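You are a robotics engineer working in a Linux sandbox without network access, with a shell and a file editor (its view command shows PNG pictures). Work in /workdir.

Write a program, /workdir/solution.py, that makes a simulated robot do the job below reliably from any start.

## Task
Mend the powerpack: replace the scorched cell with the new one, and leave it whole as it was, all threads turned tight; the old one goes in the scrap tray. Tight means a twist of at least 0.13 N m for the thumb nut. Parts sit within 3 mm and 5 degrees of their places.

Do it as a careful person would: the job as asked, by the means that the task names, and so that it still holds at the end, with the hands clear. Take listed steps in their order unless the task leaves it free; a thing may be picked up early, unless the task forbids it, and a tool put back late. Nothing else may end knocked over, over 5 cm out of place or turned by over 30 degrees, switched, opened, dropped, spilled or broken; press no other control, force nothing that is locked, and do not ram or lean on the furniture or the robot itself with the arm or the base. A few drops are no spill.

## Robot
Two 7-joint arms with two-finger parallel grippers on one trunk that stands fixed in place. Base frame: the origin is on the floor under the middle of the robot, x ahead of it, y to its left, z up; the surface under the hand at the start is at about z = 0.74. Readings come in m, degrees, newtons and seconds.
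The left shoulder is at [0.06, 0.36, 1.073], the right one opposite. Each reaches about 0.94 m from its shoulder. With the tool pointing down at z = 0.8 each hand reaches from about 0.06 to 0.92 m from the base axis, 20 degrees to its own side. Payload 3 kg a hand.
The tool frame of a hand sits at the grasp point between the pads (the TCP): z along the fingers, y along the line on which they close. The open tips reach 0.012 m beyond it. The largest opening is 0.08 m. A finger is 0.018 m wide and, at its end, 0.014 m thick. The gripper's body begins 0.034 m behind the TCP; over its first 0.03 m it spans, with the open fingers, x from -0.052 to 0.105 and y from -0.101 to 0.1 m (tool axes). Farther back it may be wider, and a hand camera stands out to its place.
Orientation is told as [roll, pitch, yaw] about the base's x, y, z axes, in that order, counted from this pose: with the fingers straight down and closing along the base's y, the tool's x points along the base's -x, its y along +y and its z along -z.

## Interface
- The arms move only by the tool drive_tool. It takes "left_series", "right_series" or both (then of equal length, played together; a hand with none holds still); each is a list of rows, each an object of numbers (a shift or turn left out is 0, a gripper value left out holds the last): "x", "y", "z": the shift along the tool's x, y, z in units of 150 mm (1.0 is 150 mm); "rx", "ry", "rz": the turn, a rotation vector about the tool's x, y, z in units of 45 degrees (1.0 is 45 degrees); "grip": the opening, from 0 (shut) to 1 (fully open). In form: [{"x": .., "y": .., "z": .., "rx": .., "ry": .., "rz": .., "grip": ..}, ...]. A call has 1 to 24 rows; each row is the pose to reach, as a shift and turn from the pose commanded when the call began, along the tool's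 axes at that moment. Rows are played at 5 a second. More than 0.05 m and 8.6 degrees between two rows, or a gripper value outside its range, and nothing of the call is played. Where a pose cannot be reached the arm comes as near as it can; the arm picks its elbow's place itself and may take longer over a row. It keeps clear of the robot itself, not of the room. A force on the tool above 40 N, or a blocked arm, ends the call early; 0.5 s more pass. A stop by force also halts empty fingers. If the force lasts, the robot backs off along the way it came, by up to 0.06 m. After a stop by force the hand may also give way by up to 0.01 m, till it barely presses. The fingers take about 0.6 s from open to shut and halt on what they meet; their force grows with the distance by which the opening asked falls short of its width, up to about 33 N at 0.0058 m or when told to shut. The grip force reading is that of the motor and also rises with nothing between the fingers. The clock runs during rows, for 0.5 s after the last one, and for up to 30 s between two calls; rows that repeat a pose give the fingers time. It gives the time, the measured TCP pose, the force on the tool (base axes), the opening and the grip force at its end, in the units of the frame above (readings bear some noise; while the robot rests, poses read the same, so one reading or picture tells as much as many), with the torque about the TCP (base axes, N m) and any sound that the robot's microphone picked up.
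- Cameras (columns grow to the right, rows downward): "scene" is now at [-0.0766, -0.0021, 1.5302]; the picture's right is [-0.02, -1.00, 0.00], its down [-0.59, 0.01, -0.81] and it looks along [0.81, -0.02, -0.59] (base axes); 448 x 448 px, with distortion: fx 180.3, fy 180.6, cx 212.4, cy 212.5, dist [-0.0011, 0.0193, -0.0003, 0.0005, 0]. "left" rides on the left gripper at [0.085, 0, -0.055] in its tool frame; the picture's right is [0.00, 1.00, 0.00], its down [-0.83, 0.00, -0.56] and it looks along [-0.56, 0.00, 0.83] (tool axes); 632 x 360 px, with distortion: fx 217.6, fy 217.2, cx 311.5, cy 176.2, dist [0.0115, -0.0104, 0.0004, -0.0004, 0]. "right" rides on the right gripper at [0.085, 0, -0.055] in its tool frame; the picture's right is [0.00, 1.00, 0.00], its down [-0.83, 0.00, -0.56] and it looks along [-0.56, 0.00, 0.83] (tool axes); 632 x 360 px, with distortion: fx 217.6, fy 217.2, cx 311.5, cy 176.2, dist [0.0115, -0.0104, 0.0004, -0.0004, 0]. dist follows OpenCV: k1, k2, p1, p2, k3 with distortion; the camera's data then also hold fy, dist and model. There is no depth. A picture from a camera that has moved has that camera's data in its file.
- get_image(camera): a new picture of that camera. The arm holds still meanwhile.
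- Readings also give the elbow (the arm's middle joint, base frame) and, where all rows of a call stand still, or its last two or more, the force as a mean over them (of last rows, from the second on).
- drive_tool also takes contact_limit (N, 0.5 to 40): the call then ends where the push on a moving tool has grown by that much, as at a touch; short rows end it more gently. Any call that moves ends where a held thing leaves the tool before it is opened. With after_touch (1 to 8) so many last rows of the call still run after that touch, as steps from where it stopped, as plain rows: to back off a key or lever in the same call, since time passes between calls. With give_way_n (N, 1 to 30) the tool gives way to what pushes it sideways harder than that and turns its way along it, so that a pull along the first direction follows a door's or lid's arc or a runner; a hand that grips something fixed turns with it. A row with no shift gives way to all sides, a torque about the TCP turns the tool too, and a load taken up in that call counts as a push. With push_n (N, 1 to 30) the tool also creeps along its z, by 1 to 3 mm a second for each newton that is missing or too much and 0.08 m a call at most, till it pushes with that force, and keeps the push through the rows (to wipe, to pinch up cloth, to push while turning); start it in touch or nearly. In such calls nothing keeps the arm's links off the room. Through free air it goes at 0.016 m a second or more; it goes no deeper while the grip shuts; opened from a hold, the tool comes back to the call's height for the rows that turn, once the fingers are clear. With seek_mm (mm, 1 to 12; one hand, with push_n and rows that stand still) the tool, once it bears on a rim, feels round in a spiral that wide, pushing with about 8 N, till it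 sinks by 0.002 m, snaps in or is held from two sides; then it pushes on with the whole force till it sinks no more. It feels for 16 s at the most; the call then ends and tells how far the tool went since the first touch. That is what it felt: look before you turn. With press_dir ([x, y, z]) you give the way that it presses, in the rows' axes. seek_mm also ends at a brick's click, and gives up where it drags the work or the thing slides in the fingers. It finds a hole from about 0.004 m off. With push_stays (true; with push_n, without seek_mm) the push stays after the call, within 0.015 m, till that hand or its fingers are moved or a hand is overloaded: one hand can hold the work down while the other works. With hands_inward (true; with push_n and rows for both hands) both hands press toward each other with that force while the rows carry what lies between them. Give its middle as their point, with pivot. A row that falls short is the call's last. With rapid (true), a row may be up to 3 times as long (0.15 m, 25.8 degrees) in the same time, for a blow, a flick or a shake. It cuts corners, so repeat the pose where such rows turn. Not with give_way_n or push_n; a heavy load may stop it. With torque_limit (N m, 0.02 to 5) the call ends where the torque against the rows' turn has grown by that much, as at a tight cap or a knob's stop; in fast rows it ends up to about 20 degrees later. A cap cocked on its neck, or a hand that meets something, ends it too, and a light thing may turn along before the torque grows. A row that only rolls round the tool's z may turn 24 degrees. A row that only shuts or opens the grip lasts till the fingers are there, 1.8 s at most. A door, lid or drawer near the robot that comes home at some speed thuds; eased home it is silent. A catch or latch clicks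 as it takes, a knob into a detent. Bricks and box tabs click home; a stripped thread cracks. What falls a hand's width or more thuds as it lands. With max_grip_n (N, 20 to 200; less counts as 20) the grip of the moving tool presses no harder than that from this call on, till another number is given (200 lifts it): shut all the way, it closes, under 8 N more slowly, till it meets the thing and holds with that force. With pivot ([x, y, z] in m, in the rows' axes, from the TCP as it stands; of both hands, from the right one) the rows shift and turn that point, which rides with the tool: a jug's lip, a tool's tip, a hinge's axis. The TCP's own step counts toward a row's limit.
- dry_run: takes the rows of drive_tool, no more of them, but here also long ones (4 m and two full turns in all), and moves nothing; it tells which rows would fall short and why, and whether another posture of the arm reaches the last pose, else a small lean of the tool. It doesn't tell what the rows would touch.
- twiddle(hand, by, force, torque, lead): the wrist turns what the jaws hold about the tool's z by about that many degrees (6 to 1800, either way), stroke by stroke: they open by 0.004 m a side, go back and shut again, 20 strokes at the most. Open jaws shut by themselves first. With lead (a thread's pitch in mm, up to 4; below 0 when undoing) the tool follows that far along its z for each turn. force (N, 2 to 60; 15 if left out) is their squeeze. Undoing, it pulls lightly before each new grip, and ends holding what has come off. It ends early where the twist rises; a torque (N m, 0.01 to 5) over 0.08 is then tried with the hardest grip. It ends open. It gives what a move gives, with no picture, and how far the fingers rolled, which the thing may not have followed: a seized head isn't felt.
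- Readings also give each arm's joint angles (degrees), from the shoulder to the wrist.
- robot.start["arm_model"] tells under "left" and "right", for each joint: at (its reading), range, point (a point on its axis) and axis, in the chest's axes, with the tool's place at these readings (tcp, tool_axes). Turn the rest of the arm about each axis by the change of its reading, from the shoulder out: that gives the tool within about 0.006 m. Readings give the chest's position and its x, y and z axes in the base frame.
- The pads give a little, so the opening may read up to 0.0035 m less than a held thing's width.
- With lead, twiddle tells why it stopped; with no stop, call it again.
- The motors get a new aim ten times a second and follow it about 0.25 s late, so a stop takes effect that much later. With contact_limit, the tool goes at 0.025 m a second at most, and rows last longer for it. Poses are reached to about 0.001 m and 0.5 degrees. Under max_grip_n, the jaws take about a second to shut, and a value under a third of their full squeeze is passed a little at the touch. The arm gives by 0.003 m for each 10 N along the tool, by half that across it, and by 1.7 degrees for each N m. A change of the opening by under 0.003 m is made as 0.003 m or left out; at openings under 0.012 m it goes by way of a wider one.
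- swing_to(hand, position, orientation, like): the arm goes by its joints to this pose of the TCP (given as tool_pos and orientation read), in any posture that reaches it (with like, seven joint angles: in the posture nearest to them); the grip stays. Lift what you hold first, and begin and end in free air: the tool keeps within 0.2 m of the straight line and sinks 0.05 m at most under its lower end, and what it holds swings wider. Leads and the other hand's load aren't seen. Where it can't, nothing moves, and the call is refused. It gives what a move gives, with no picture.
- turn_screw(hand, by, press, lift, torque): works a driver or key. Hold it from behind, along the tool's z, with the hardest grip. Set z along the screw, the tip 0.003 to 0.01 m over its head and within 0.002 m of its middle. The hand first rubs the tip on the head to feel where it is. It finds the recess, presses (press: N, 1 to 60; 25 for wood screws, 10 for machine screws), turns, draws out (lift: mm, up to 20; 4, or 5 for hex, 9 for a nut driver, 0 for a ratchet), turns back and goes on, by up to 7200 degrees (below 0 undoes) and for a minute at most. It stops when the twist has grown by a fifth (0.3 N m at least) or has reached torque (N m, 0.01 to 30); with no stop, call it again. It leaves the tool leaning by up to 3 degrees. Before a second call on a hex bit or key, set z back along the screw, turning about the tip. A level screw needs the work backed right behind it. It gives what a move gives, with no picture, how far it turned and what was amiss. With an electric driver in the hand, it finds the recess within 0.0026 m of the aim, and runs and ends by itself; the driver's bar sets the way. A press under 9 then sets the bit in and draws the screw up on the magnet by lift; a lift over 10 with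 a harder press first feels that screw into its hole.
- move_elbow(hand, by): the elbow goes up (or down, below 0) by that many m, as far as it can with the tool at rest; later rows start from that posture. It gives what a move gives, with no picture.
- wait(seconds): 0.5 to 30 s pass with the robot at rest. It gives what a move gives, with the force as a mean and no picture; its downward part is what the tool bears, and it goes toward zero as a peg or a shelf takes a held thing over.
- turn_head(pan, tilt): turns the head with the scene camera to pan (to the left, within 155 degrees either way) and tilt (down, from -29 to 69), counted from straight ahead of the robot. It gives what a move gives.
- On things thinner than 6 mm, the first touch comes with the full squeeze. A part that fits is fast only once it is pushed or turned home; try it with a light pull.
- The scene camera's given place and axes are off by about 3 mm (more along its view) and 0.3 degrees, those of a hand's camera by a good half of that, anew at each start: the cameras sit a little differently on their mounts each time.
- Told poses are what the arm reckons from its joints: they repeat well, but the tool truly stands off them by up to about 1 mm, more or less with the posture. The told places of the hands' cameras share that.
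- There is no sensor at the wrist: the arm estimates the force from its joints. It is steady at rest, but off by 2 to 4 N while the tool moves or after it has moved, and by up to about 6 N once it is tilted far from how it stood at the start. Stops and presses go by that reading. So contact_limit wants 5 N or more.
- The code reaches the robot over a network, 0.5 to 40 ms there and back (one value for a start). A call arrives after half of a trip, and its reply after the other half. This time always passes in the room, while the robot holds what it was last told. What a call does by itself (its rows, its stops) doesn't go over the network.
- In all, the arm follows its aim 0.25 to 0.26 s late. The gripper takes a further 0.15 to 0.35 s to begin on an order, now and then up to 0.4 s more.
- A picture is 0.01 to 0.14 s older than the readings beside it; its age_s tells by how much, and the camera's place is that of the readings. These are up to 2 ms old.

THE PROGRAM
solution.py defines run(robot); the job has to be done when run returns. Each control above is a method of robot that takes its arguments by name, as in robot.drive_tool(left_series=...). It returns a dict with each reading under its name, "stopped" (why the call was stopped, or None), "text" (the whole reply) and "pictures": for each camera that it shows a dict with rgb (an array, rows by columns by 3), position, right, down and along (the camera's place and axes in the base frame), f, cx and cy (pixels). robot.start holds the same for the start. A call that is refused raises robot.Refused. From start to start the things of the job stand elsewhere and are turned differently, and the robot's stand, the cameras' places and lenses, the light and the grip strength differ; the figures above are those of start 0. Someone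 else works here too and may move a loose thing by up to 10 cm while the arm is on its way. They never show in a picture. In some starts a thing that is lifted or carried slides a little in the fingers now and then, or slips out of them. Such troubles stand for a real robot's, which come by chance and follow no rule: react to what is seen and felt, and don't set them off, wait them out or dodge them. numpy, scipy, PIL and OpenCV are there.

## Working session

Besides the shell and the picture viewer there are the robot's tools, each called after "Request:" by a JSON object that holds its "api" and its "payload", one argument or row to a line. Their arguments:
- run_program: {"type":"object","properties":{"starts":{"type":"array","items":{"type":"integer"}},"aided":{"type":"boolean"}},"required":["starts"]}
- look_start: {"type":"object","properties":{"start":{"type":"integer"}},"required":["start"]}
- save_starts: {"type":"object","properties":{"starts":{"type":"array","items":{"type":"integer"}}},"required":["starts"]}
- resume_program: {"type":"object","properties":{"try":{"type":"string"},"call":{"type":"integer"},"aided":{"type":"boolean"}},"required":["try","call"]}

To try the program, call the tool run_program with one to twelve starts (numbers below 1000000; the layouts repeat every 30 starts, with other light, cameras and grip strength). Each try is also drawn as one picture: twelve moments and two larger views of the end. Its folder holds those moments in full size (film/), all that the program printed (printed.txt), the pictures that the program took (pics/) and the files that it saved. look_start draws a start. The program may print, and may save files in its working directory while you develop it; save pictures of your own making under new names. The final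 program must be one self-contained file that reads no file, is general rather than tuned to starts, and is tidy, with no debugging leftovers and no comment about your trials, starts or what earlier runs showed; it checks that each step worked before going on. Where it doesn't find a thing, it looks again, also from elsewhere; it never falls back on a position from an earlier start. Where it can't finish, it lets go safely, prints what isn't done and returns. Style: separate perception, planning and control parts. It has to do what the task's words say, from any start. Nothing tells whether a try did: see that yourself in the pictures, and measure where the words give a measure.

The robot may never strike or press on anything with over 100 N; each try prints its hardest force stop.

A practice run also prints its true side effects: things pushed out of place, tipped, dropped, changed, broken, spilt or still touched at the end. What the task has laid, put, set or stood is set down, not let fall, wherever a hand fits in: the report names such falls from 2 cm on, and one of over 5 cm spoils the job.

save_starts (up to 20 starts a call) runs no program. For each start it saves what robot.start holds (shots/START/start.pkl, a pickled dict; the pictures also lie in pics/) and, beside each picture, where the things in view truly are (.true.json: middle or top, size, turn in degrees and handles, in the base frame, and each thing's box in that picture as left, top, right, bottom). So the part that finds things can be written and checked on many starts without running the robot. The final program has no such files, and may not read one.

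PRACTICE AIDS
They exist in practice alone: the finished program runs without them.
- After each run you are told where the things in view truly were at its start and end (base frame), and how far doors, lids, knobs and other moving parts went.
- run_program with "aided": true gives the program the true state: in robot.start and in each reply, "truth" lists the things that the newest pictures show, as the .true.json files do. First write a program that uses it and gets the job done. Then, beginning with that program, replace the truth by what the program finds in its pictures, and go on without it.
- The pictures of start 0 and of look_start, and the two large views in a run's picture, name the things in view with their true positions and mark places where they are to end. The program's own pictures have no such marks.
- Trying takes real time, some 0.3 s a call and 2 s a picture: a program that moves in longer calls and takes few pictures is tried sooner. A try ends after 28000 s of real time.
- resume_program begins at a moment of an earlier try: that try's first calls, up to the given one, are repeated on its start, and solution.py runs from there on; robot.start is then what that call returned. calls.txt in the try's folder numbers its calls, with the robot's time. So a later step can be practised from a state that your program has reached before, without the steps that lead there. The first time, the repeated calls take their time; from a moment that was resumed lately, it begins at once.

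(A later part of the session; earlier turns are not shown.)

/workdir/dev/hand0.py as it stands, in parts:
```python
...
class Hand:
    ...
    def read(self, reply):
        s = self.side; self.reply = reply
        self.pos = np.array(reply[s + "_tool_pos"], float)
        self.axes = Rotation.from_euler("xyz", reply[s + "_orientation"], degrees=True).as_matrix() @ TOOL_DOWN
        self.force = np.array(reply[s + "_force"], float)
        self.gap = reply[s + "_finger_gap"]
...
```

```bash
cd /workdir && cat src/50_job.py; cat dev/hook.py
```

```text
# ========================================================================= the job


class Unfinished(Exception):
    """The job cannot go on."""


class Job:
    TRIES = 6
    SURE = 0.4
    SNUG, TIGHTENING, PROOF = 0.12, 0.19, 0.16
    ALL_THE_WAY, SLACK = 3600, 0.0006
    FEELING = np.concatenate([np.zeros((1, 3)), ring(0.0015, 0.0, count=6), ring(0.003, 0.0, count=8)])

    def __init__(self, robot):
        self.right, self.left = Hand(robot, "right"), Hand(robot, "left")
        self.hand = self.right
        self.pack, self.tray = Pack("powerpack"), Tray("scrap tray")
        self.lid, self.frame = Lid("lid"), Frame("frame")
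        self.new, self.old = Cell("new cell"), Cell("scorched cell", scorched=True)
        self.nuts = {end: Nut("thumb nut") for end in ENDS}
        self.table = Table([self.pack, self.tray, self.lid, self.frame, self.new, self.old, *self.nuts.values()])
        self.home, self.lid_seat, self.frame_seat = None, at(z=LID_SEAT), at(z=FRAME_SEAT)
        self.surveyed = self.scrapped = self.swapped = self.checked = False
        self.screwed, self.tight = set(), set()

    # ---- the steps in their order

    def to_do(self):
        """The steps that are left, as (what is to be done, how it is done), from what was last seen."""
        pack, nut = self.pack, dict(zip(ENDS, ("the first thumb nut", "the second thumb nut")))
        opening = not self.swapped or (pack.lid and not pack.frame)
        cocked = [end for end in self.screwed if pack.nuts[end] > 0.003]
        steps = [
            *[(f"take {nut[end]} off", partial(self.remove_nut, end), end in (pack.nuts if opening else cocked)) for end in ENDS],
            ("take the lid off", self.remove_lid, opening and pack.lid),
            ("take the frame off", self.remove_frame, opening and pack.frame),
            ("put the scorched cell in the tray", self.scrap_old, not self.scrapped),
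            ("put the new cell in", self.insert_new, not self.swapped),
            ("put the frame back", self.replace_frame, opening or not pack.frame),
            ("put the lid back", self.replace_lid, opening or not pack.lid),
            *[(f"screw {nut[end]} on", partial(self.replace_nut, end), end not in self.screwed) for end in ENDS],
            *[(f"tighten {nut[end]}", partial(self.tighten_nut, end), end not in self.tight) for end in ENDS],
            ("see that the scorched cell is still in the tray", self.check_tray, not self.checked),
        ]
        return [(what, step) for what, step, needed in steps if needed]

    def work(self):
        """Looks, does the next step, and so on till none is left."""
        tries = Counter()
        while True:
            what = "see how the work stands"
            try:
                self.let_go()
                self.take_stock()
                if not self.to_do():
                    return
                what, step = self.to_do()[0]
                if tries[what] < self.TRIES:
                    step()
            except Mishap as mishap:
                print(f"While trying to {what}: {mishap}.")
            tries[what] += 1
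            if tries[what] > self.TRIES:
                raise Unfinished(f"too many tries to {what}")

    def leave(self):
        """Sets down what is still held and takes the hands clear of the work."""
        for _ in range(3):
            try:
                self.let_go()
                self.right.travel(RESTS["right"])
                return
            except (Mishap, Unfinished) as trouble:
                print(f"While clearing the hands: {trouble}.")

    def remove_nut(self, end):
        hand = self.hand
        self.screwed.discard(end)
        self.tight.clear()
        self.reach_nut(end)
        if "come off" not in self.turn_nut(end, -self.ALL_THE_WAY, self.TIGHTENING + 0.02):
            raise Mishap("the nut does not come off")
        hand.take(self.nuts[end], hand.pose - at(z=Nut.hold_at))
        self.lift(0.012)
        self.park()

    def remove_lid(self):
        self.take_off(self.lid, self.lid_seat)
        self.park()

    def remove_frame(self):
        self.take_off(self.frame, self.frame_seat)
        self.park()

    def scrap_old(self):
        scorched = [socket for socket, scorched in self.pack.cells.items() if scorched]
        if len(scorched) == 1 and self.old.pose is None:
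            self.take_off(self.old, at(SOCKET_X[scorched[0]], 0.0, SOCKET_FLOOR))
        elif self.old.pose is not None and not scorched:
            if self.old_in_tray():
                self.scrapped = True
                return
            self.pick(self.old)
        else:
            raise Mishap("the scorched cell cannot be told from the others")
        self.close_in(self.tray, lambda: at(*self.tray.pose[:2], 0.95, yaw=self.hand.aim[5]))
        floor = self.tray.pose + at(z=TRAY_FLOOR)
        hand_poses = [hand_over(self.old, floor, yaw) for yaw in yaws_near(self.hand.side, self.hand.aim[5])]
        self.set_down(at(*floor[:3], yaw=self.table.freest(hand_poses, self.old.width + FINGER_ROOM, (self.tray,))[5]))
        self.scrapped = self.old_in_tray()

    def old_in_tray(self):
        self.close_in(self.old, lambda: at(*self.old.pose[:2], 0.91, yaw=self.hand.aim[5]))
        self.close_in(self.tray, lambda: at(*self.tray.pose[:2], 0.91, yaw=self.hand.aim[5]))
        middle = to_own(self.tray.pose, to_base(self.old.pose, [0.0, 0.0, CELL_TOP / 2]))
        return abs(middle[0]) < 0.045 and abs(middle[1]) < 0.033

    def check_tray(self):
        self.scrapped = self.checked = self.old_in_tray()

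    def insert_new(self):
        empty = [x for socket, x in enumerate(SOCKET_X) if socket not in self.pack.cells]
        if len(empty) != 1:
            raise Mishap("the empty socket cannot be told from the others")
        self.pick(self.new)
        self.seat(at(empty[0], 0.0, SOCKET_FLOOR), HOLDER_TOP + 0.006, 0.008)

    def replace_frame(self):
        if self.frame.pose is not None:
            self.pick(self.frame, self.frame_seat)
            self.seat(self.frame_seat, STUD_TOP, 0.003)
            return
        self.pick(self.lid, self.lid_seat)
        under = self.picked_at - at(z=FRAME_HEIGHT)
        sureness, pose = recognise(self.look_beside(under), self.frame, under)
        if sureness >= self.SURE:
            self.frame.pose = pose
        else:
            self.seat_lid()

    def replace_lid(self):
        self.pick(self.lid, self.lid_seat)
        self.seat_lid()

    def seat_lid(self):
        self.seat(self.lid_seat, STUD_TOP + (0.0 if self.pack.frame else FRAME_HEIGHT), 0.003)
        self.pack.frame = frame_shows(self.look_from(compose(self.pack.pose, at(0.0, 0.12, 0.14, yaw=-90))), self.pack.pose)

    def replace_nut(self, end):
        """The lid rocks on the cells, so the first nut stays just short of it till the second is on."""
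        if end in self.pack.nuts:
            self.reach_nut(end)
        else:
            self.pick(self.nuts[end])
            self.seat(at(end * STUD_X, 0.0, NUT_SEAT + THREAD_LENGTH), STUD_TOP, 0.002)
            self.hand.move_level(TABLE + NUT_SEAT + THREAD_LENGTH + Nut.hold_at)
        if -end in self.screwed:
            self.snug_nut(end)
        else:
            rise = min(self.pack.nuts.get(end, THREAD_LENGTH), THREAD_LENGTH)
            self.turn_nut(end, 360 * max(rise - self.SLACK, 0.0) / THREAD_PITCH, self.SNUG)
        self.screwed.add(end)

    def snug_nut(self, end):
        if "torque" not in self.turn_nut(end, self.ALL_THE_WAY, self.SNUG):
            raise Mishap("the nut does not come down on the lid")

    def tighten_nut(self, end):
        """Tightening one nut also draws the other tight, so the last one is tried before it is turned."""
        self.reach_nut(end)
        if not self.tight:
            self.snug_nut(end)
            self.hand.twiddle(65, self.TIGHTENING)
        for _ in range(3):
            if "torque" in self.hand.twiddle(10, self.PROOF):
                self.tight.add(end)
                return
            self.hand.twiddle(20, self.TIGHTENING)
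        raise Mishap("the nut still turns")

    # ---- looking

    def take_stock(self):
        """Looks what is on the pack, and finds what has left it and is not known to be elsewhere."""
        if not self.surveyed:
            self.survey()
        self.inspect()
        pack = self.pack
        self.screwed &= set(pack.nuts)
        self.tight &= self.screwed
        if not pack.lid and not pack.frame:
            self.swapped = len(pack.cells) == len(SOCKET_X) and not any(pack.cells.values())
        under_lid = self.lid.pose is not None and self.lid.pose[2] > TABLE + FRAME_HEIGHT / 2
        on_pack = {self.tray: False, self.new: self.swapped, self.lid: pack.lid, self.frame: pack.frame or pack.lid or under_lid,
                   self.old: any(pack.cells.values()) or (not self.swapped and (pack.lid or pack.frame)),
                   **{self.nuts[end]: end in pack.nuts for end in ENDS}}
        for thing, there in on_pack.items():
            if there:
                thing.pose, thing.lost = None, False
            elif thing.pose is None or thing.lost:
                self.search(thing)

    def survey(self):
        self.left.travel(RESTS["left"])
        views = [self.look_from(viewpoint) for viewpoint in VIEWPOINTS[:4]]
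        for thing in (self.pack, self.tray, self.new):
            sureness, pose = max((detect(view, thing, self.table.places(view, thing)) for view in views), key=lambda sight: sight[0])
            thing.pose = pose if sureness >= self.SURE else None
        if self.pack.pose is None:
            self.search(self.pack)
        self.pack.pose[5] = nearest_turn(self.pack.pose[5], 90, 180)
        self.inspect()
        self.calibrate()
        self.surveyed = True

    def calibrate(self):
        """Finds how the camera sits on the hand, from views of the pack from three sides."""
        views = [self.look_from(compose(self.pack.pose, pose)) for pose in (
            at(0.0, 0.02, 0.23, yaw=90), at(0.0, 0.045, 0.16, yaw=90), at(0.01, 0.0, 0.185), at(0.0, -0.045, 0.16, yaw=-90))]
        fit = Fit(views, self.pack.shape, self.pack.pose, mount_free=(0.002,) * 3 + (0.2,) * 3)
        if fit.support < 0.6:
            raise Mishap("the views of the pack do not agree")
        self.pack.pose = self.home = fit.pose
        self.hand.mount += fit.mount_change
        if self.pack.lid:
            self.lid_seat = relative(fit.pose, lettered_way(views[-1], compose(fit.pose, at(z=LID_SEAT))))

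    def inspect(self):
        """Looks where the pack is and what is on it."""
        view = self.close_in(self.pack, lambda: compose(self.pack.pose, at(0.0, -0.01, 0.18, yaw=-90)))
        vars(self.pack).update(vars(read_pack(view, self.pack)))
        if self.home is None or np.abs(relative(self.home, self.pack.pose) / [0.01, 0.01, 1, 1, 1, 8]).max() > 1:
            self.home = self.pack.pose

    def look(self):
        hand, view = self.hand, self.hand.look()
        if hand.held:
            view = view.without(to_base(hand.pose, to_base(hand.hold, hand.held.hull)))
        self.table.note(view)
        return view

    def look_from(self, pose):
        self.hand.travel(pose, None if self.hand.held else Hand.FULL_OPENING)
        return self.look()

    def look_beside(self, pose):
        """Looks down past the held thing at this place."""
        yaw = pose[5] if turns_to(self.hand.side, pose[5]) else pose[5] + 180
        aside = 0.13 if self.hand.held.period else 0.09
        sides = [compose(at(*pose[:2], TABLE, yaw=yaw), at(0.0, aside * side, 0.15 + self.hand.lowest(at()))) for side in ENDS]
        return self.look_from(min(sides, key=lambda side: apart(side, SHOULDERS[self.hand.side])))

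    def sight(self, thing, view, near=None):
        """Takes the thing's pose from the view; tells whether that shows it."""
        sureness, pose = detect(view, thing, self.table.places(view, thing, near))
        if sureness < self.SURE:
            return False
        if thing.period and thing.pose is not None:
            pose[5] = nearest_turn(pose[5], thing.pose[5], thing.period)
        thing.pose, thing.lost = pose, False
        return True

    def search(self, thing):
        """Looks for the thing from one viewpoint after the other, the nearest to its last place first."""
        last = self.pack.pose if thing.pose is None else thing.pose
        for viewpoint in VIEWPOINTS if last is None else sorted(VIEWPOINTS, key=lambda pose: apart(to_base(pose, [0.03, 0.0, 0.0]), last)):
            if self.sight(thing, self.look_from(viewpoint)):
                return
        raise Unfinished(f"the {thing.name} is not to be seen")

    def close_in(self, thing, viewpoint):
        """Looks at the thing from the viewpoint for its pose, till it is seen where it was expected."""
        for _ in range(4):
            expected, view = thing.pose, self.look_from(viewpoint())
            if self.sight(thing, view, expected):
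                if apart(thing.pose, expected) < 0.012 and thing.pose[4] == expected[4]:
                    return view
            elif self.hand is self.right:
                self.search(thing)
            else:
                break
        thing.lost = True
        raise Mishap(f"the {thing.name} is not seen in one place")

    def check_hold(self):
        """Looks how the held thing sits in the fingers."""
        hand = self.hand
        hand.check_fingers()
        hand.hold = read_hold(hand.look(), hand.held, hand.hold)

    # ---- handling

    def reach(self, hand_pose, opening):
        """Brings the open fingers down to this pose."""
        self.hand.travel(hand_pose + at(z=0.035), opening)
        self.hand.settle(hand_pose + at(z=0.02))
        if (self.hand.lower(hand_pose[2], 0.004) or 0.0) > hand_pose[2] + 0.002:
            raise Mishap("the fingers met something on the way down")

    def lift(self, height):
        self.hand.move_level(self.hand.aim[2] + height, 0.006)

    def take_off(self, thing, seat):
        """Lifts the thing from its seat on the pack."""
        pose = compose(self.pack.pose, seat)
        self.reach(hand_over(thing, pose, self.pack.pose[5]), thing.width + FINGER_ROOM)
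        self.hand.take(thing, pose)
        self.lift(0.04)

    def pick(self, thing, seat=None):
        """Picks the thing up with the right hand straight over it. Where that cannot be done, one of the
        hands first brings it to a free place, and stands it up or turns it round."""
        for _ in range(5):
            side, _ = self.table.grip(thing, ("right", "left"), seat)
            if side == "left":
                self.right.travel(RESTS["right"])
                self.hand = self.left
            self.pick_up(thing, seat)
            hold = self.hand.hold
            wrong_way = thing.period and abs(nearest_turn(hold[5] - seat[5], 0, 360)) > 90
            if self.hand is self.right and abs(hold[0]) < 0.01 and abs(hold[4]) < LEAN / 2 and not wrong_way:
                return
            self.park(turn=wrong_way)
            self.let_go()
        raise Mishap(f"the {thing.name} does not come to lie as it is needed")

    def pick_up(self, thing, seat):
        hand = self.hand

        def grip():
            _, pose = self.table.grip(thing, (hand.side,), seat)
            if pose is None:
                thing.lost = True
                raise Mishap(f"the {hand.side} hand cannot get at the {thing.name}")
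            return pose

        view = self.close_in(thing, lambda: self.table.vantage(thing, hand.side, grip() + at(z=0.09 if thing.period else 0.06)))
        if thing is self.lid:
            thing.pose = lettered_way(view, thing.pose)
        self.picked_at, pose = thing.pose, grip()
        self.reach(pose, span(thing, relative(pose, thing.pose)) + FINGER_ROOM)
        hand.take(thing, thing.pose)
        self.lift(0.012)

    def park(self, turn=False):
        """Sets the held thing down on a free place near the pack, upright if the hand can lean that far;
        with `turn`, a quarter turn further."""
        hand, thing = self.hand, self.hand.held
        for _ in range(4):
            place = self.table.parking(thing, self.pack.pose - at(x=0.12), attitudes(thing, hand, turn), hand.side, hand.placing)
            if place is None:
                break
            if self.table.still_free(self.look_beside(place), thing, place):
                self.set_down(place)
                return self.close_in(thing, lambda: self.table.vantage(thing, hand.side, at(*thing.pose[:2], 0.85, yaw=hand.aim[5])
                                                                       + at(z=0.0 if thing.pose[4] else thing.hold_at - 0.02)))
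        raise Unfinished(f"there is no free place for the {thing.name}")

    def set_down(self, pose):
        hand, thing = self.hand, self.hand.held
        hand.travel(hand.placing(pose) + at(z=0.04))
        self.check_hold()
        hand_pose = hand.placing(pose)
        hand.travel(hand_pose + at(z=0.02))
        over = (hand.lower(hand_pose[2] - 0.006) or hand_pose[2]) - hand_pose[2]
        on_frame = thing is self.lid and abs(over - FRAME_HEIGHT) < 0.003
        if over > 0.006 and not on_frame:
            raise Mishap(f"something is in the way of the {thing.name}")
        hand.release()
        thing.pose = pose + at(z=FRAME_HEIGHT * on_frame)
        self.lift(0.03)

    def seat(self, place, entry, tolerance):
        """Puts the held thing into its place on the pack; it begins to go in at the height `entry`."""
        hand, thing, pack = self.hand, self.hand.held, self.pack
        sureness, pose = recognise(self.look_beside(pack.pose), pack, pack.pose, (4, 3, 2))
        if sureness < self.SURE or apart(pose, pack.pose) > 0.003:
            raise Mishap("the pack is no longer where it was")
        hand.travel(hand.placing(compose(pack.pose, place)) + at(z=CLEAR_HEIGHT - TABLE - place[2]))
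        for offset in self.FEELING:
            self.check_hold()
            hand_pose = hand.placing(compose(pack.pose, place + at(*offset)))
            hand.settle(hand_pose + at(z=entry + 0.004 - place[2]))
            touch = hand.lower(hand_pose[2] - 0.007)
            if touch is not None and touch < hand_pose[2] + tolerance:
                hand.release()
                return
            hand.move_level(hand_pose[2] + entry + 0.004 - place[2], 0.006)
        raise Mishap(f"the {thing.name} does not go into its place")

    def reach_nut(self, end):
        rise = self.pack.nuts[end] if self.pack.nuts[end] > 0.002 else 0.0
        seat = compose(self.pack.pose, at(end * STUD_X, 0.0, NUT_SEAT + min(rise, THREAD_LENGTH)))
        self.reach(hand_over(Nut, seat, 90), Nut.width + 0.01)

    def turn_nut(self, end, angle, torque):
        """Turns the nut between the fingers by the angle at most; gives the reason if that stopped.
        After each round the nut is drawn back to where it was at first, since turning drags the pack."""
        hand, stopped = self.hand, ""
        anchor = to_base(self.home, [end * STUD_X, 0.0, 0.0])
        for _ in range(5):
            if stopped or abs(angle) < 45 or hand.pose[2] < TABLE + NUT_SEAT + Nut.hold_at - 0.003:
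                break
            stopped = hand.twiddle(float(np.clip(angle, -1080, 1080)), torque)
            angle -= hand.rolled
            if "come off" not in stopped and 0.0015 < apart(hand.pose, anchor) < 0.015:
                hand.set_opening(0.0)
                if abs(hand.gap - Nut.width) > 0.003:
                    raise Mishap("the fingers do not hold the thumb nut")
                hand.move(at(*anchor[:2], hand.aim[2], yaw=hand.aim[5]), step=0.002)
        return stopped

    def let_go(self):
        """Sets down what the hand still holds and leaves it open and clear."""
        hand = self.hand
        hand.check_fingers()
        if hand.held:
            self.park()
        elif hand.gap < 0.028:
            hand.set_opening(0.032)
        hand.rise()
        if hand is self.left:
            hand.travel(RESTS["left"])
            self.hand = self.right


def run(robot):
    job = Job(robot)
    try:
        job.work()
    except Unfinished as reason:
        print(f"Stopped: {reason}.")
    job.leave()
    undone = [what for what, _ in job.to_do()]
    print("Not done: " + "; ".join(undone) + "." if undone else "The powerpack is mended.")


# ---- development hooks
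import json as _json, sys as _sys, time as _time, builtins as _bi
_LOG=[]; _T=[0.0]; _OUT=open('trace.txt','w')
def say(*a):
    _bi.print('%6.1f'%_T[0],*a,file=_OUT,flush=True)
def print(*a): say('PRINT',*a); _bi.print(*a)
np.set_printoptions(suppress=True,linewidth=200,precision=2)
def _f(p): return 'None' if p is None else '[%.1f %.1f %.1f | %.1f %.1f %.1f]'%(p[0]*1e3,p[1]*1e3,p[2]*1e3,*p[3:])
class _Spy:
    def __init__(s,r): s.r=r; s.start=r.start; s.Refused=r.Refused; s.n=0; s.truth=None
    def __getattr__(s,name):
        def call(**k):
            s.n+=1
            rep=getattr(s.r,name)(**k)
            if 't' in rep: _T[0]=rep['t']
            st=rep.get('stopped')
            if st and 'as much as was asked' not in st and name!='twiddle': say('  #%d STOP'%s.n,name,st[:150],rep.get('right_tool_pos'),rep.get('right_force'),rep.get('right_finger_gap'))
            if name=='twiddle': say('  #%d twiddle'%s.n,k['by'],k.get('torque'),'->',rep.get('fingers rolled'),rep['right_tool_pos'],rep['right_orientation'],st)
            extra=[l for l in rep.get('text','').split('\n') if any(w in l for w in ('sound','heard','thud','click','crack','short'))]
            if extra: say('  #%d'%s.n,extra)
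            if name=='get_image':
                t=rep.get('truth'); s.truth=(t['things'] if isinstance(t,dict) else t) or []
            return rep
        return call
_look=Hand.look
def _look2(self):
    v=_look(self); r=self.robot
    _LOG.append(dict(n=r.n,side=self.side,pose=self.pose.tolist(),mount=self.mount.tolist(),gap=self.gap,truth=r.truth,t=_T[0],held=self.held and self.held.name,hold=None if self.hold is None else self.hold.tolist(),by=[x for x in (_sys._getframe(k).f_code.co_name for k in range(1,8)) if x!='g']))
    _json.dump(_LOG,open('log.json','w')); _look2.spy=r
    return v
Hand.look=_look2
_NAMES={'powerpack':'powerpack base','lid':'contact lid','frame':'cell frame'}
def _true(name,pose):
    c=[x for x in (_look2.spy.truth or []) if x['name']==_NAMES.get(name,name) and 'centre' in x]
    if not c or pose is None: return ''
    x=min(c,key=lambda x:np.hypot(x['centre'][0]-pose[0],x['centre'][1]-pose[1])); return 'true %s yaw %s tilt %s'%(x['centre'],x['yaw'],x.get('tilt'))
def _wrap(cls,name,after=None):
    f=getattr(cls,name)
    def g(self,*a,**k):
        if after is None: say('#%d'%self.hand.robot.n,name,*[getattr(x,'name',None) or (_f(x) if isinstance(x,np.ndarray) else x if not callable(x) else '') for x in a])
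        r=f(self,*a,**k)
        if after: after(self,r,*a)
        return r
    setattr(cls,name,g)
for _n in ('remove_nut','remove_lid','remove_frame','scrap_old','insert_new','replace_frame','replace_lid','replace_nut','tighten_nut','check_tray','search','pick_up','set_down','seat','hand_across','stand_up','tip_over'):
    if hasattr(Job,_n): _wrap(Job,_n)
_wrap(Job,'inspect',lambda s,r:say('  #%d pack'%s.hand.robot.n,_f(s.pack.pose),'lid' if s.pack.lid else 'frame' if s.pack.frame else ''.join('x' if s.pack.cells.get(k) else 'o' if k in s.pack.cells else '-' for k in range(4)),{k:round(float(v)*1e3,1) for k,v in s.pack.nuts.items()},_true('powerpack',s.pack.pose)))
_wrap(Job,'sight',lambda s,r,t,*a:(t is not s.pack or not r) and say('  #%d sight'%s.hand.robot.n,t.name,r,_f(t.pose),_true(t.name,t.pose)))
_wrap(Job,'calibrate',lambda s,r:say('  mount',_f(s.hand.mount),'seat',_f(s.lid_seat)))
_wrap(Job,'seat_lid',lambda s,r:say('  frame shows',s.pack.frame))
_wrap(Table,'still_free',lambda s,r,v,t,p:r or say('  not free',_f(p)))
_wrap(Hand,'lower',lambda s,r,h,*a:r and say('  #%d touch %.1f over %.1f'%(s.robot.n,(r-h)*1e3,h*1e3),_f(s.pose)))
_wrap(Hand,'take',lambda s,r,*a:say('  #%d take'%s.robot.n,s.side[0],s.gap,_f(s.hold),'hand %.0f %.0f'%(s.pose[4],s.pose[5])))
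_rh=read_hold
def read_hold(view,thing,hold):
    h=_rh(view,thing,hold); w=compose(view.frame,h); c=to_base(w,[0,0,{'lid':0.0075,'frame':0.0045,'thumb nut':0.0065}.get(thing.name,0.033)])
    say('  #%d hold'%_look2.spy.n,'same' if h is hold else 'SLID',_f(h),'centre',(c*1e3).round(1),_true(thing.name,w)); return h
_run=run
def run(robot):
    try: _run(_Spy(robot))
    finally: say('end')
```

```bash
cd /workdir && cat dev/x_photo.py dev/ph.py dev/x_cell.py dev/x_nuts.py dev/tools.py dev/ed.py brief.sh; python3 - <<'E'
s=open('/workdir/dev/hook.py').read()
s=s.replace("by=[x for x in (_sys._getframe(k).f_code.co_name for k in range(1,8)) if x!='g']","by=[f.name for f in _tb.extract_stack()[::-1][1:8] if f.name!='g']")
s=s.replace("import json as _json,","import traceback as _tb, json as _json,")
open('/workdir/dev/hook.py','w').write(s)
E
./mk.sh dev dev/x_photo.py
```

```text
def run(robot):
    job=Job(_Spy(robot)); R,Lh=job.right,job.left
    Lh.travel(at(0.52,0.27,1.10,0,0,-90)); Lh.move(at(0.52,0.20,1.00,0,-50,-90))
    P=[]
    for yaw in (0,90,180):
        R.travel(at(0.52,-0.08,0.98,yaw=yaw),0.04); Lh.look(); P.append(R.pose.tolist())
    R.move(at(0.52,-0.05,1.06,0,70,-90+0*1)) if 0 else None
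    _json.dump(P,open('right.json','w'))
from tools import *
P=json.load(open('/workdir/runs/027_start0/right.json')); ims=[]
for l,p in zip(entries('027_start0'),P):
    v=view(l); s=3; im=cv2.resize(v.rgb[:,:,::-1],None,fx=s,fy=s,interpolation=cv2.INTER_CUBIC)
    for q in v.project(to_base(np.array(p),hand_points(0.04))): cv2.circle(im,tuple(np.int32((q+0.5)*s).tolist()),2,(0,0,255),-1)
    ims.append(im[0:700,620:1280])
mont(ims,3,1,out='/workdir/v/a.png')
def drop(job, rng, thing):
    """carry as in the job and open the fingers on the way"""
    hand=job.hand; hand.rise(0.15+TABLE+hand.lowest(hand.aim))
    place=job.table.parking(thing, job.pack.pose-at(x=0.12,y=-0.1*rng.rand()), [at(z=TABLE,yaw=hand.aim[5]+hand.hold[5])], hand.side, hand.placing)
    d=rng.rand()*360; w=turned(0,0,d)[:,0]; spin=rng.choice([0,0,1,-1])*rng.rand()*7
    a=hand.aim.copy(); a[:2]=place[:2]-w[:2]*0.1
    if not turns_to('right',a[5]+spin*7): spin=-spin
    hand.move(a); rows=[]
    for k in range(1,8):
        rows.append(dict(hand._row(hand.aim+at(*(w*0.025*k),yaw=spin*k)),grip=0.0 if k<2 else 0.6))
    r=hand.robot.drive_tool(right_series=rows); hand._read(r); hand.aim=hand.pose.copy()
    say('DROP at',_f(place),'dir %.0f spin %.1f'%(d,spin),r['stopped'])
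    thing.pose,thing.lost=at(*place[:3]),True; hand.held=hand.hold=None
    job.look_from(at(place[0]+0.02,place[1],1.0,yaw=90))
    say('LANDED',[(t['centre'],t['tilt'],t['yaw']) for t in _look2.spy.truth if t['name']==_NAMES.get(thing.name,thing.name)])
def run(robot):
    job=Job(_Spy(robot)); rng=np.random.RandomState(int(abs(robot.start['right_tool_pos'][0])*1e4))
    try:
        job.take_stock()
        for k in range(3):
            try:
                job.pick(job.new)
                if k==2: job.park(); break
                drop(job,rng,job.new); job.search(job.new)
            except Mishap as m:
                print('mishap',m); job.let_go(); job.take_stock()
    except Unfinished as u: print('unfinished',u)
_init=Job.__init__
def _init2(self,robot):
    _init(self,robot); self.swapped=self.scrapped=True
Job.__init__=_init2
import json,glob,os,sys
import numpy as np, cv2
np.set_printoptions(suppress=True,linewidth=200,precision=2)
src=''.join(open(f).read() for f in sorted(glob.glob('/workdir/src/*.py')))
exec(compile(src,'src','exec'),globals())
def F(p): return 'None' if p is None else '[%.1f %.1f %.1f | %.1f %.1f %.1f]'%(p[0]*1e3,p[1]*1e3,p[2]*1e3,*p[3:])
def entries(run):
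    """log entries with their picture files"""
    run=run if '/' in run else '/workdir/runs/'+run
    log=json.load(open(run+'/log.json'))
    fs={s:[f for f in sorted(glob.glob(run+'/pics/*_%s.png'%s),key=lambda f:int(os.path.basename(f).split('_')[0])) if not os.path.basename(f).startswith('000_')] for s in ('left','right')}
    for s in fs:
        L=[l for l in log if l['side']==s]
        if len(L)==len(fs[s]):
            for l,f in zip(L,fs[s]): l['file']=f
        else:
            P=[(f,np.array(json.load(open(f[:-4]+'.json'))['position'])) for f in fs[s]]; k=0
            for l in L:
                eye=to_base(np.array(l['pose']),View.EYE)
                while k<len(P) and np.linalg.norm(P[k][1]-eye)>0.006: k+=1
                if k<len(P): l['file']=P[k][0]; k+=1
    last={s:[l for l in log if l['side']==s][-1]['mount'] for s in fs if any(l['side']==s for l in log)}
    for l in log: l['final']=last[l['side']]; l['by']=[x for x in l['by'] if x!='_look2']
    return [l for l in log if 'file' in l]
def view(l,final=True):
    f=l['file']; d=json.load(open(f[:-4]+'.json')); d['rgb']=cv2.imread(f)[:,:,::-1].copy()
    v=View(d,np.array(l['pose']),np.array(l['final' if final else 'mount']),l['gap']); v.rgb=d['rgb']; v.log=l; return v
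def true(l,name,near=None):
    c=[x for x in l['truth'] or [] if x['name']==name and 'centre' in x]
    if near is not None: c.sort(key=lambda x:np.hypot(x['centre'][0]-near[0],x['centre'][1]-near[1]))
    return c[0] if c else None
def draw(e,s=3,pad=25,crop=True):
    im=cv2.resize(e.view.rgb[:,:,::-1],None,fx=s,fy=s,interpolation=cv2.INTER_CUBIC)
    q=lambda p:tuple(np.int32(np.round(((p+0.5)*s-0.5)*16)).tolist())
    for p,n,o,st in zip(e.pixels,e.normal,e.offset,e.strength):
        cv2.circle(im,q(p),16,(0,255,0) if st>0.3 and abs(o)<1.2 else (0,0,255),-1,cv2.LINE_AA,4)
        if st>0.3: cv2.line(im,q(p),q(p+n*o*4),(0,255,255),1,cv2.LINE_AA,4)
    if crop and len(e.pixels):
        l,t=np.maximum(0,(e.pixels.min(0)-pad)*s).astype(int); r,b=((e.pixels.max(0)+pad)*s).astype(int); im=im[t:b,l:r]
    return im
sys.path.insert(0,'/workdir')
from mont import mont
def sub(f,a,b):
    s=open(f).read(); assert s.count(a)==1,(f,a,s.count(a)); open(f,'w').write(s.replace(a,b))
def between(f,a,b,new):
    s=open(f).read(); i=s.index(a); j=s.index(b,i); open(f,'w').write(s[:i]+new+s[j:])
G,P,L,C,J=('/workdir/src/'+n+'.py' for n in ('10_geometry','20_percept','30_plan','40_control','50_job'))
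#!/bin/sh
# brief.sh runs... : condensed traces
for r in "$@"; do echo "== $r"; grep -E "${PAT:-PRINT|STOP|DROP|LANDED|False|SLID|search|Error|not free}" $r/trace.txt | sed -E 's/drive_tool stopped in row [0-9]+ \((right|left) hand\): //; s/; the commanded pose is now[a-z ]*//; s/\.0\b//g; s/  +/ /g; s/thumb //; s/While trying to //' | cut -c1-${W:-170} | head -${N:-30}; done
1478 solution.py
```

Request:
{"api": "run_program", "payload": {
  "starts": [0],
  "aided": true
}}

```text
start 0: the program ran to its end; ended at 17 s after 10 calls; force stops 0; side effects: none; picture: runs/028_start0/film.png
truly, at the start (base frame, m): cell frame middle [0.613, -0.095, 0.81], turned -90.0 degrees; contact lid middle [0.613, -0.095, 0.822], turned -90.0 degrees; new cell middle [0.534, -0.098, 0.773], turned 146.0 degrees; thumb nut middle [0.613, -0.032, 0.836], turned -90.0 degrees; thumb nut middle [0.613, -0.158, 0.836], turned -90.0 degrees; scrap tray top [0.528, 0.032, 0.744], turned 3.0 degrees; grey keycap middle [0.696, 0.142, 0.745], turned -97.0 degrees; orange keycap middle [0.644, 0.142, 0.745], turned -90.0 degrees; orange keycap middle [0.696, 0.19, 0.745], turned -97.0 degrees; grey keycap middle [0.644, 0.19, 0.745], turned -90.0 degrees; cell stand middle [0.613, 0.055, 0.751], turned -90.0 degrees; teal keycap middle [0.696, 0.238, 0.745], turned -83.0 degrees; black knob middle [0.775, 0.205, 0.748], turned -90.0 degrees; teal keycap middle [0.644, 0.238, 0.745], turned -83.0 degrees; swab tube middle [0.52, -0.344, 0.785], turned -90.0 degrees; lens fluid bottle middle [0.53, -0.397, 0.774], turned -90.0 degrees
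truly, at the end (base frame, m): cell frame middle [0.613, -0.095, 0.81], turned -90.0 degrees; contact lid middle [0.613, -0.095, 0.822], turned -90.0 degrees; battery cell middle [0.613, -0.061, 0.781], turned -90.0 degrees; new cell middle [0.534, -0.098, 0.773], turned 146.0 degrees; thumb nut middle [0.613, -0.032, 0.836], turned -90.0 degrees; thumb nut middle [0.613, -0.158, 0.836], turned -90.0 degrees; scrap tray top [0.528, 0.032, 0.744], turned 3.0 degrees; powerpack base middle [0.613, -0.095, 0.79], turned -90.0 degrees; scrap tray middle [0.528, 0.032, 0.752], turned 3.0 degrees; grey keycap middle [0.644, 0.19, 0.745], turned -90.0 degrees; cell stand middle [0.613, 0.055, 0.751], turned -90.0 degrees; teal keycap middle [0.644, 0.238, 0.745], turned -83.0 degrees; orange keycap middle [0.644, 0.142, 0.745], turned -90.0 degrees; swab tube middle [0.52, -0.344, 0.785], turned -90.0 degrees; keypad base middle [0.645, 0.39, 0.755], turned -90.0 degrees; red lens brush middle [0.43, -0.362, 0.788], turned -90.0 degrees
```

```bash
cd /workdir/dev && sed -i 's/027_start0/028_start0/g' ph.py && python3 ph.py
```

```text
(no output)
```

View /workdir/v/a.png

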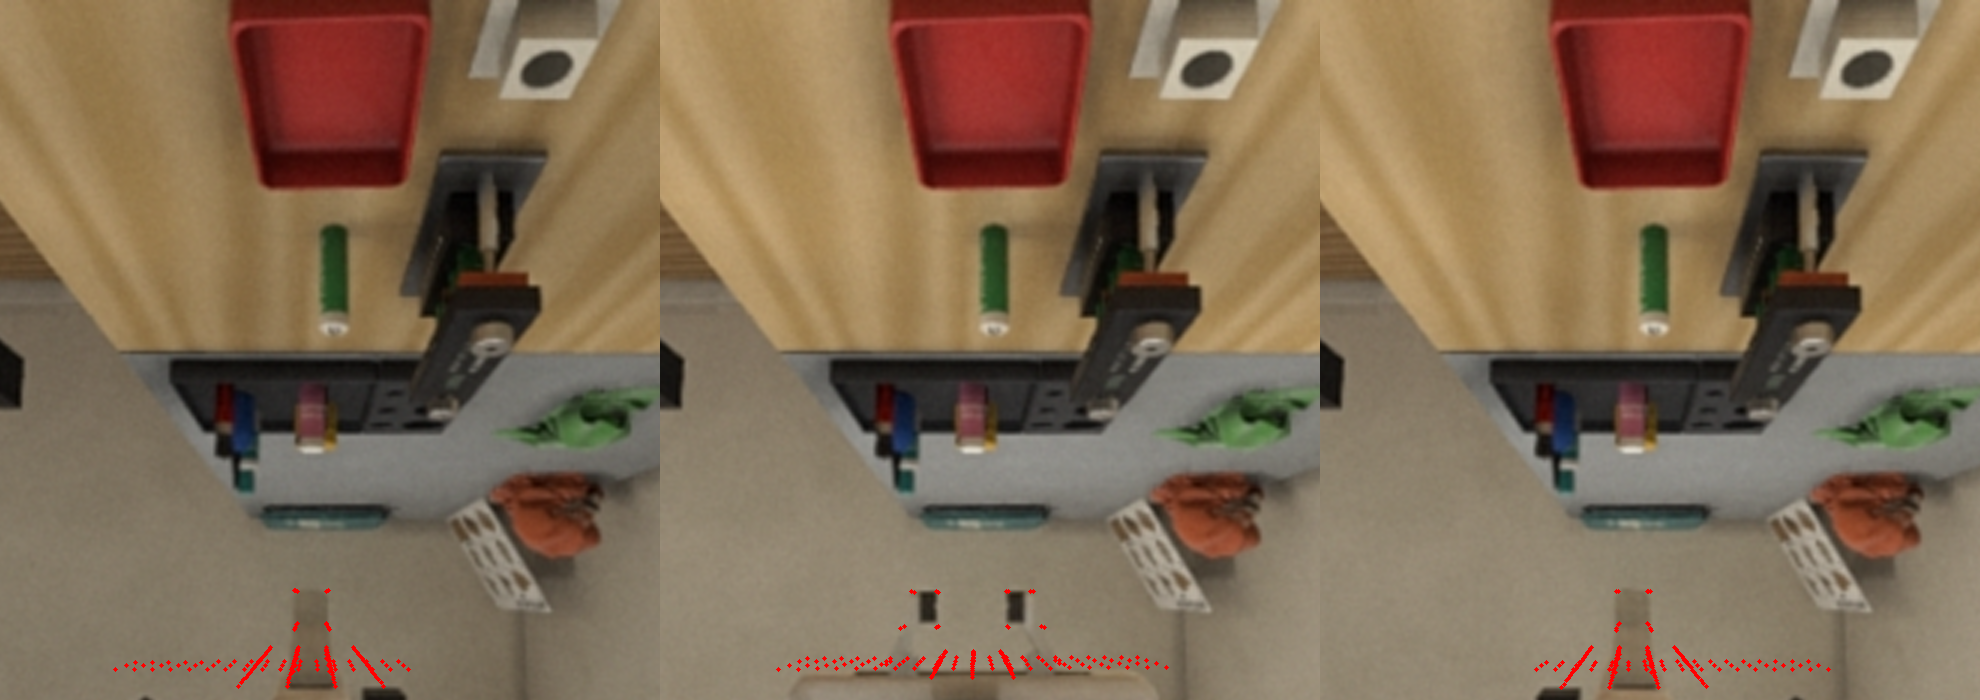

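```bash
cd /workdir/dev && sed -i 's/im\[0:700,620:1280\]/im[520:1080,620:1280]/' ph.py && python3 ph.py
```

```text
(no output)
```

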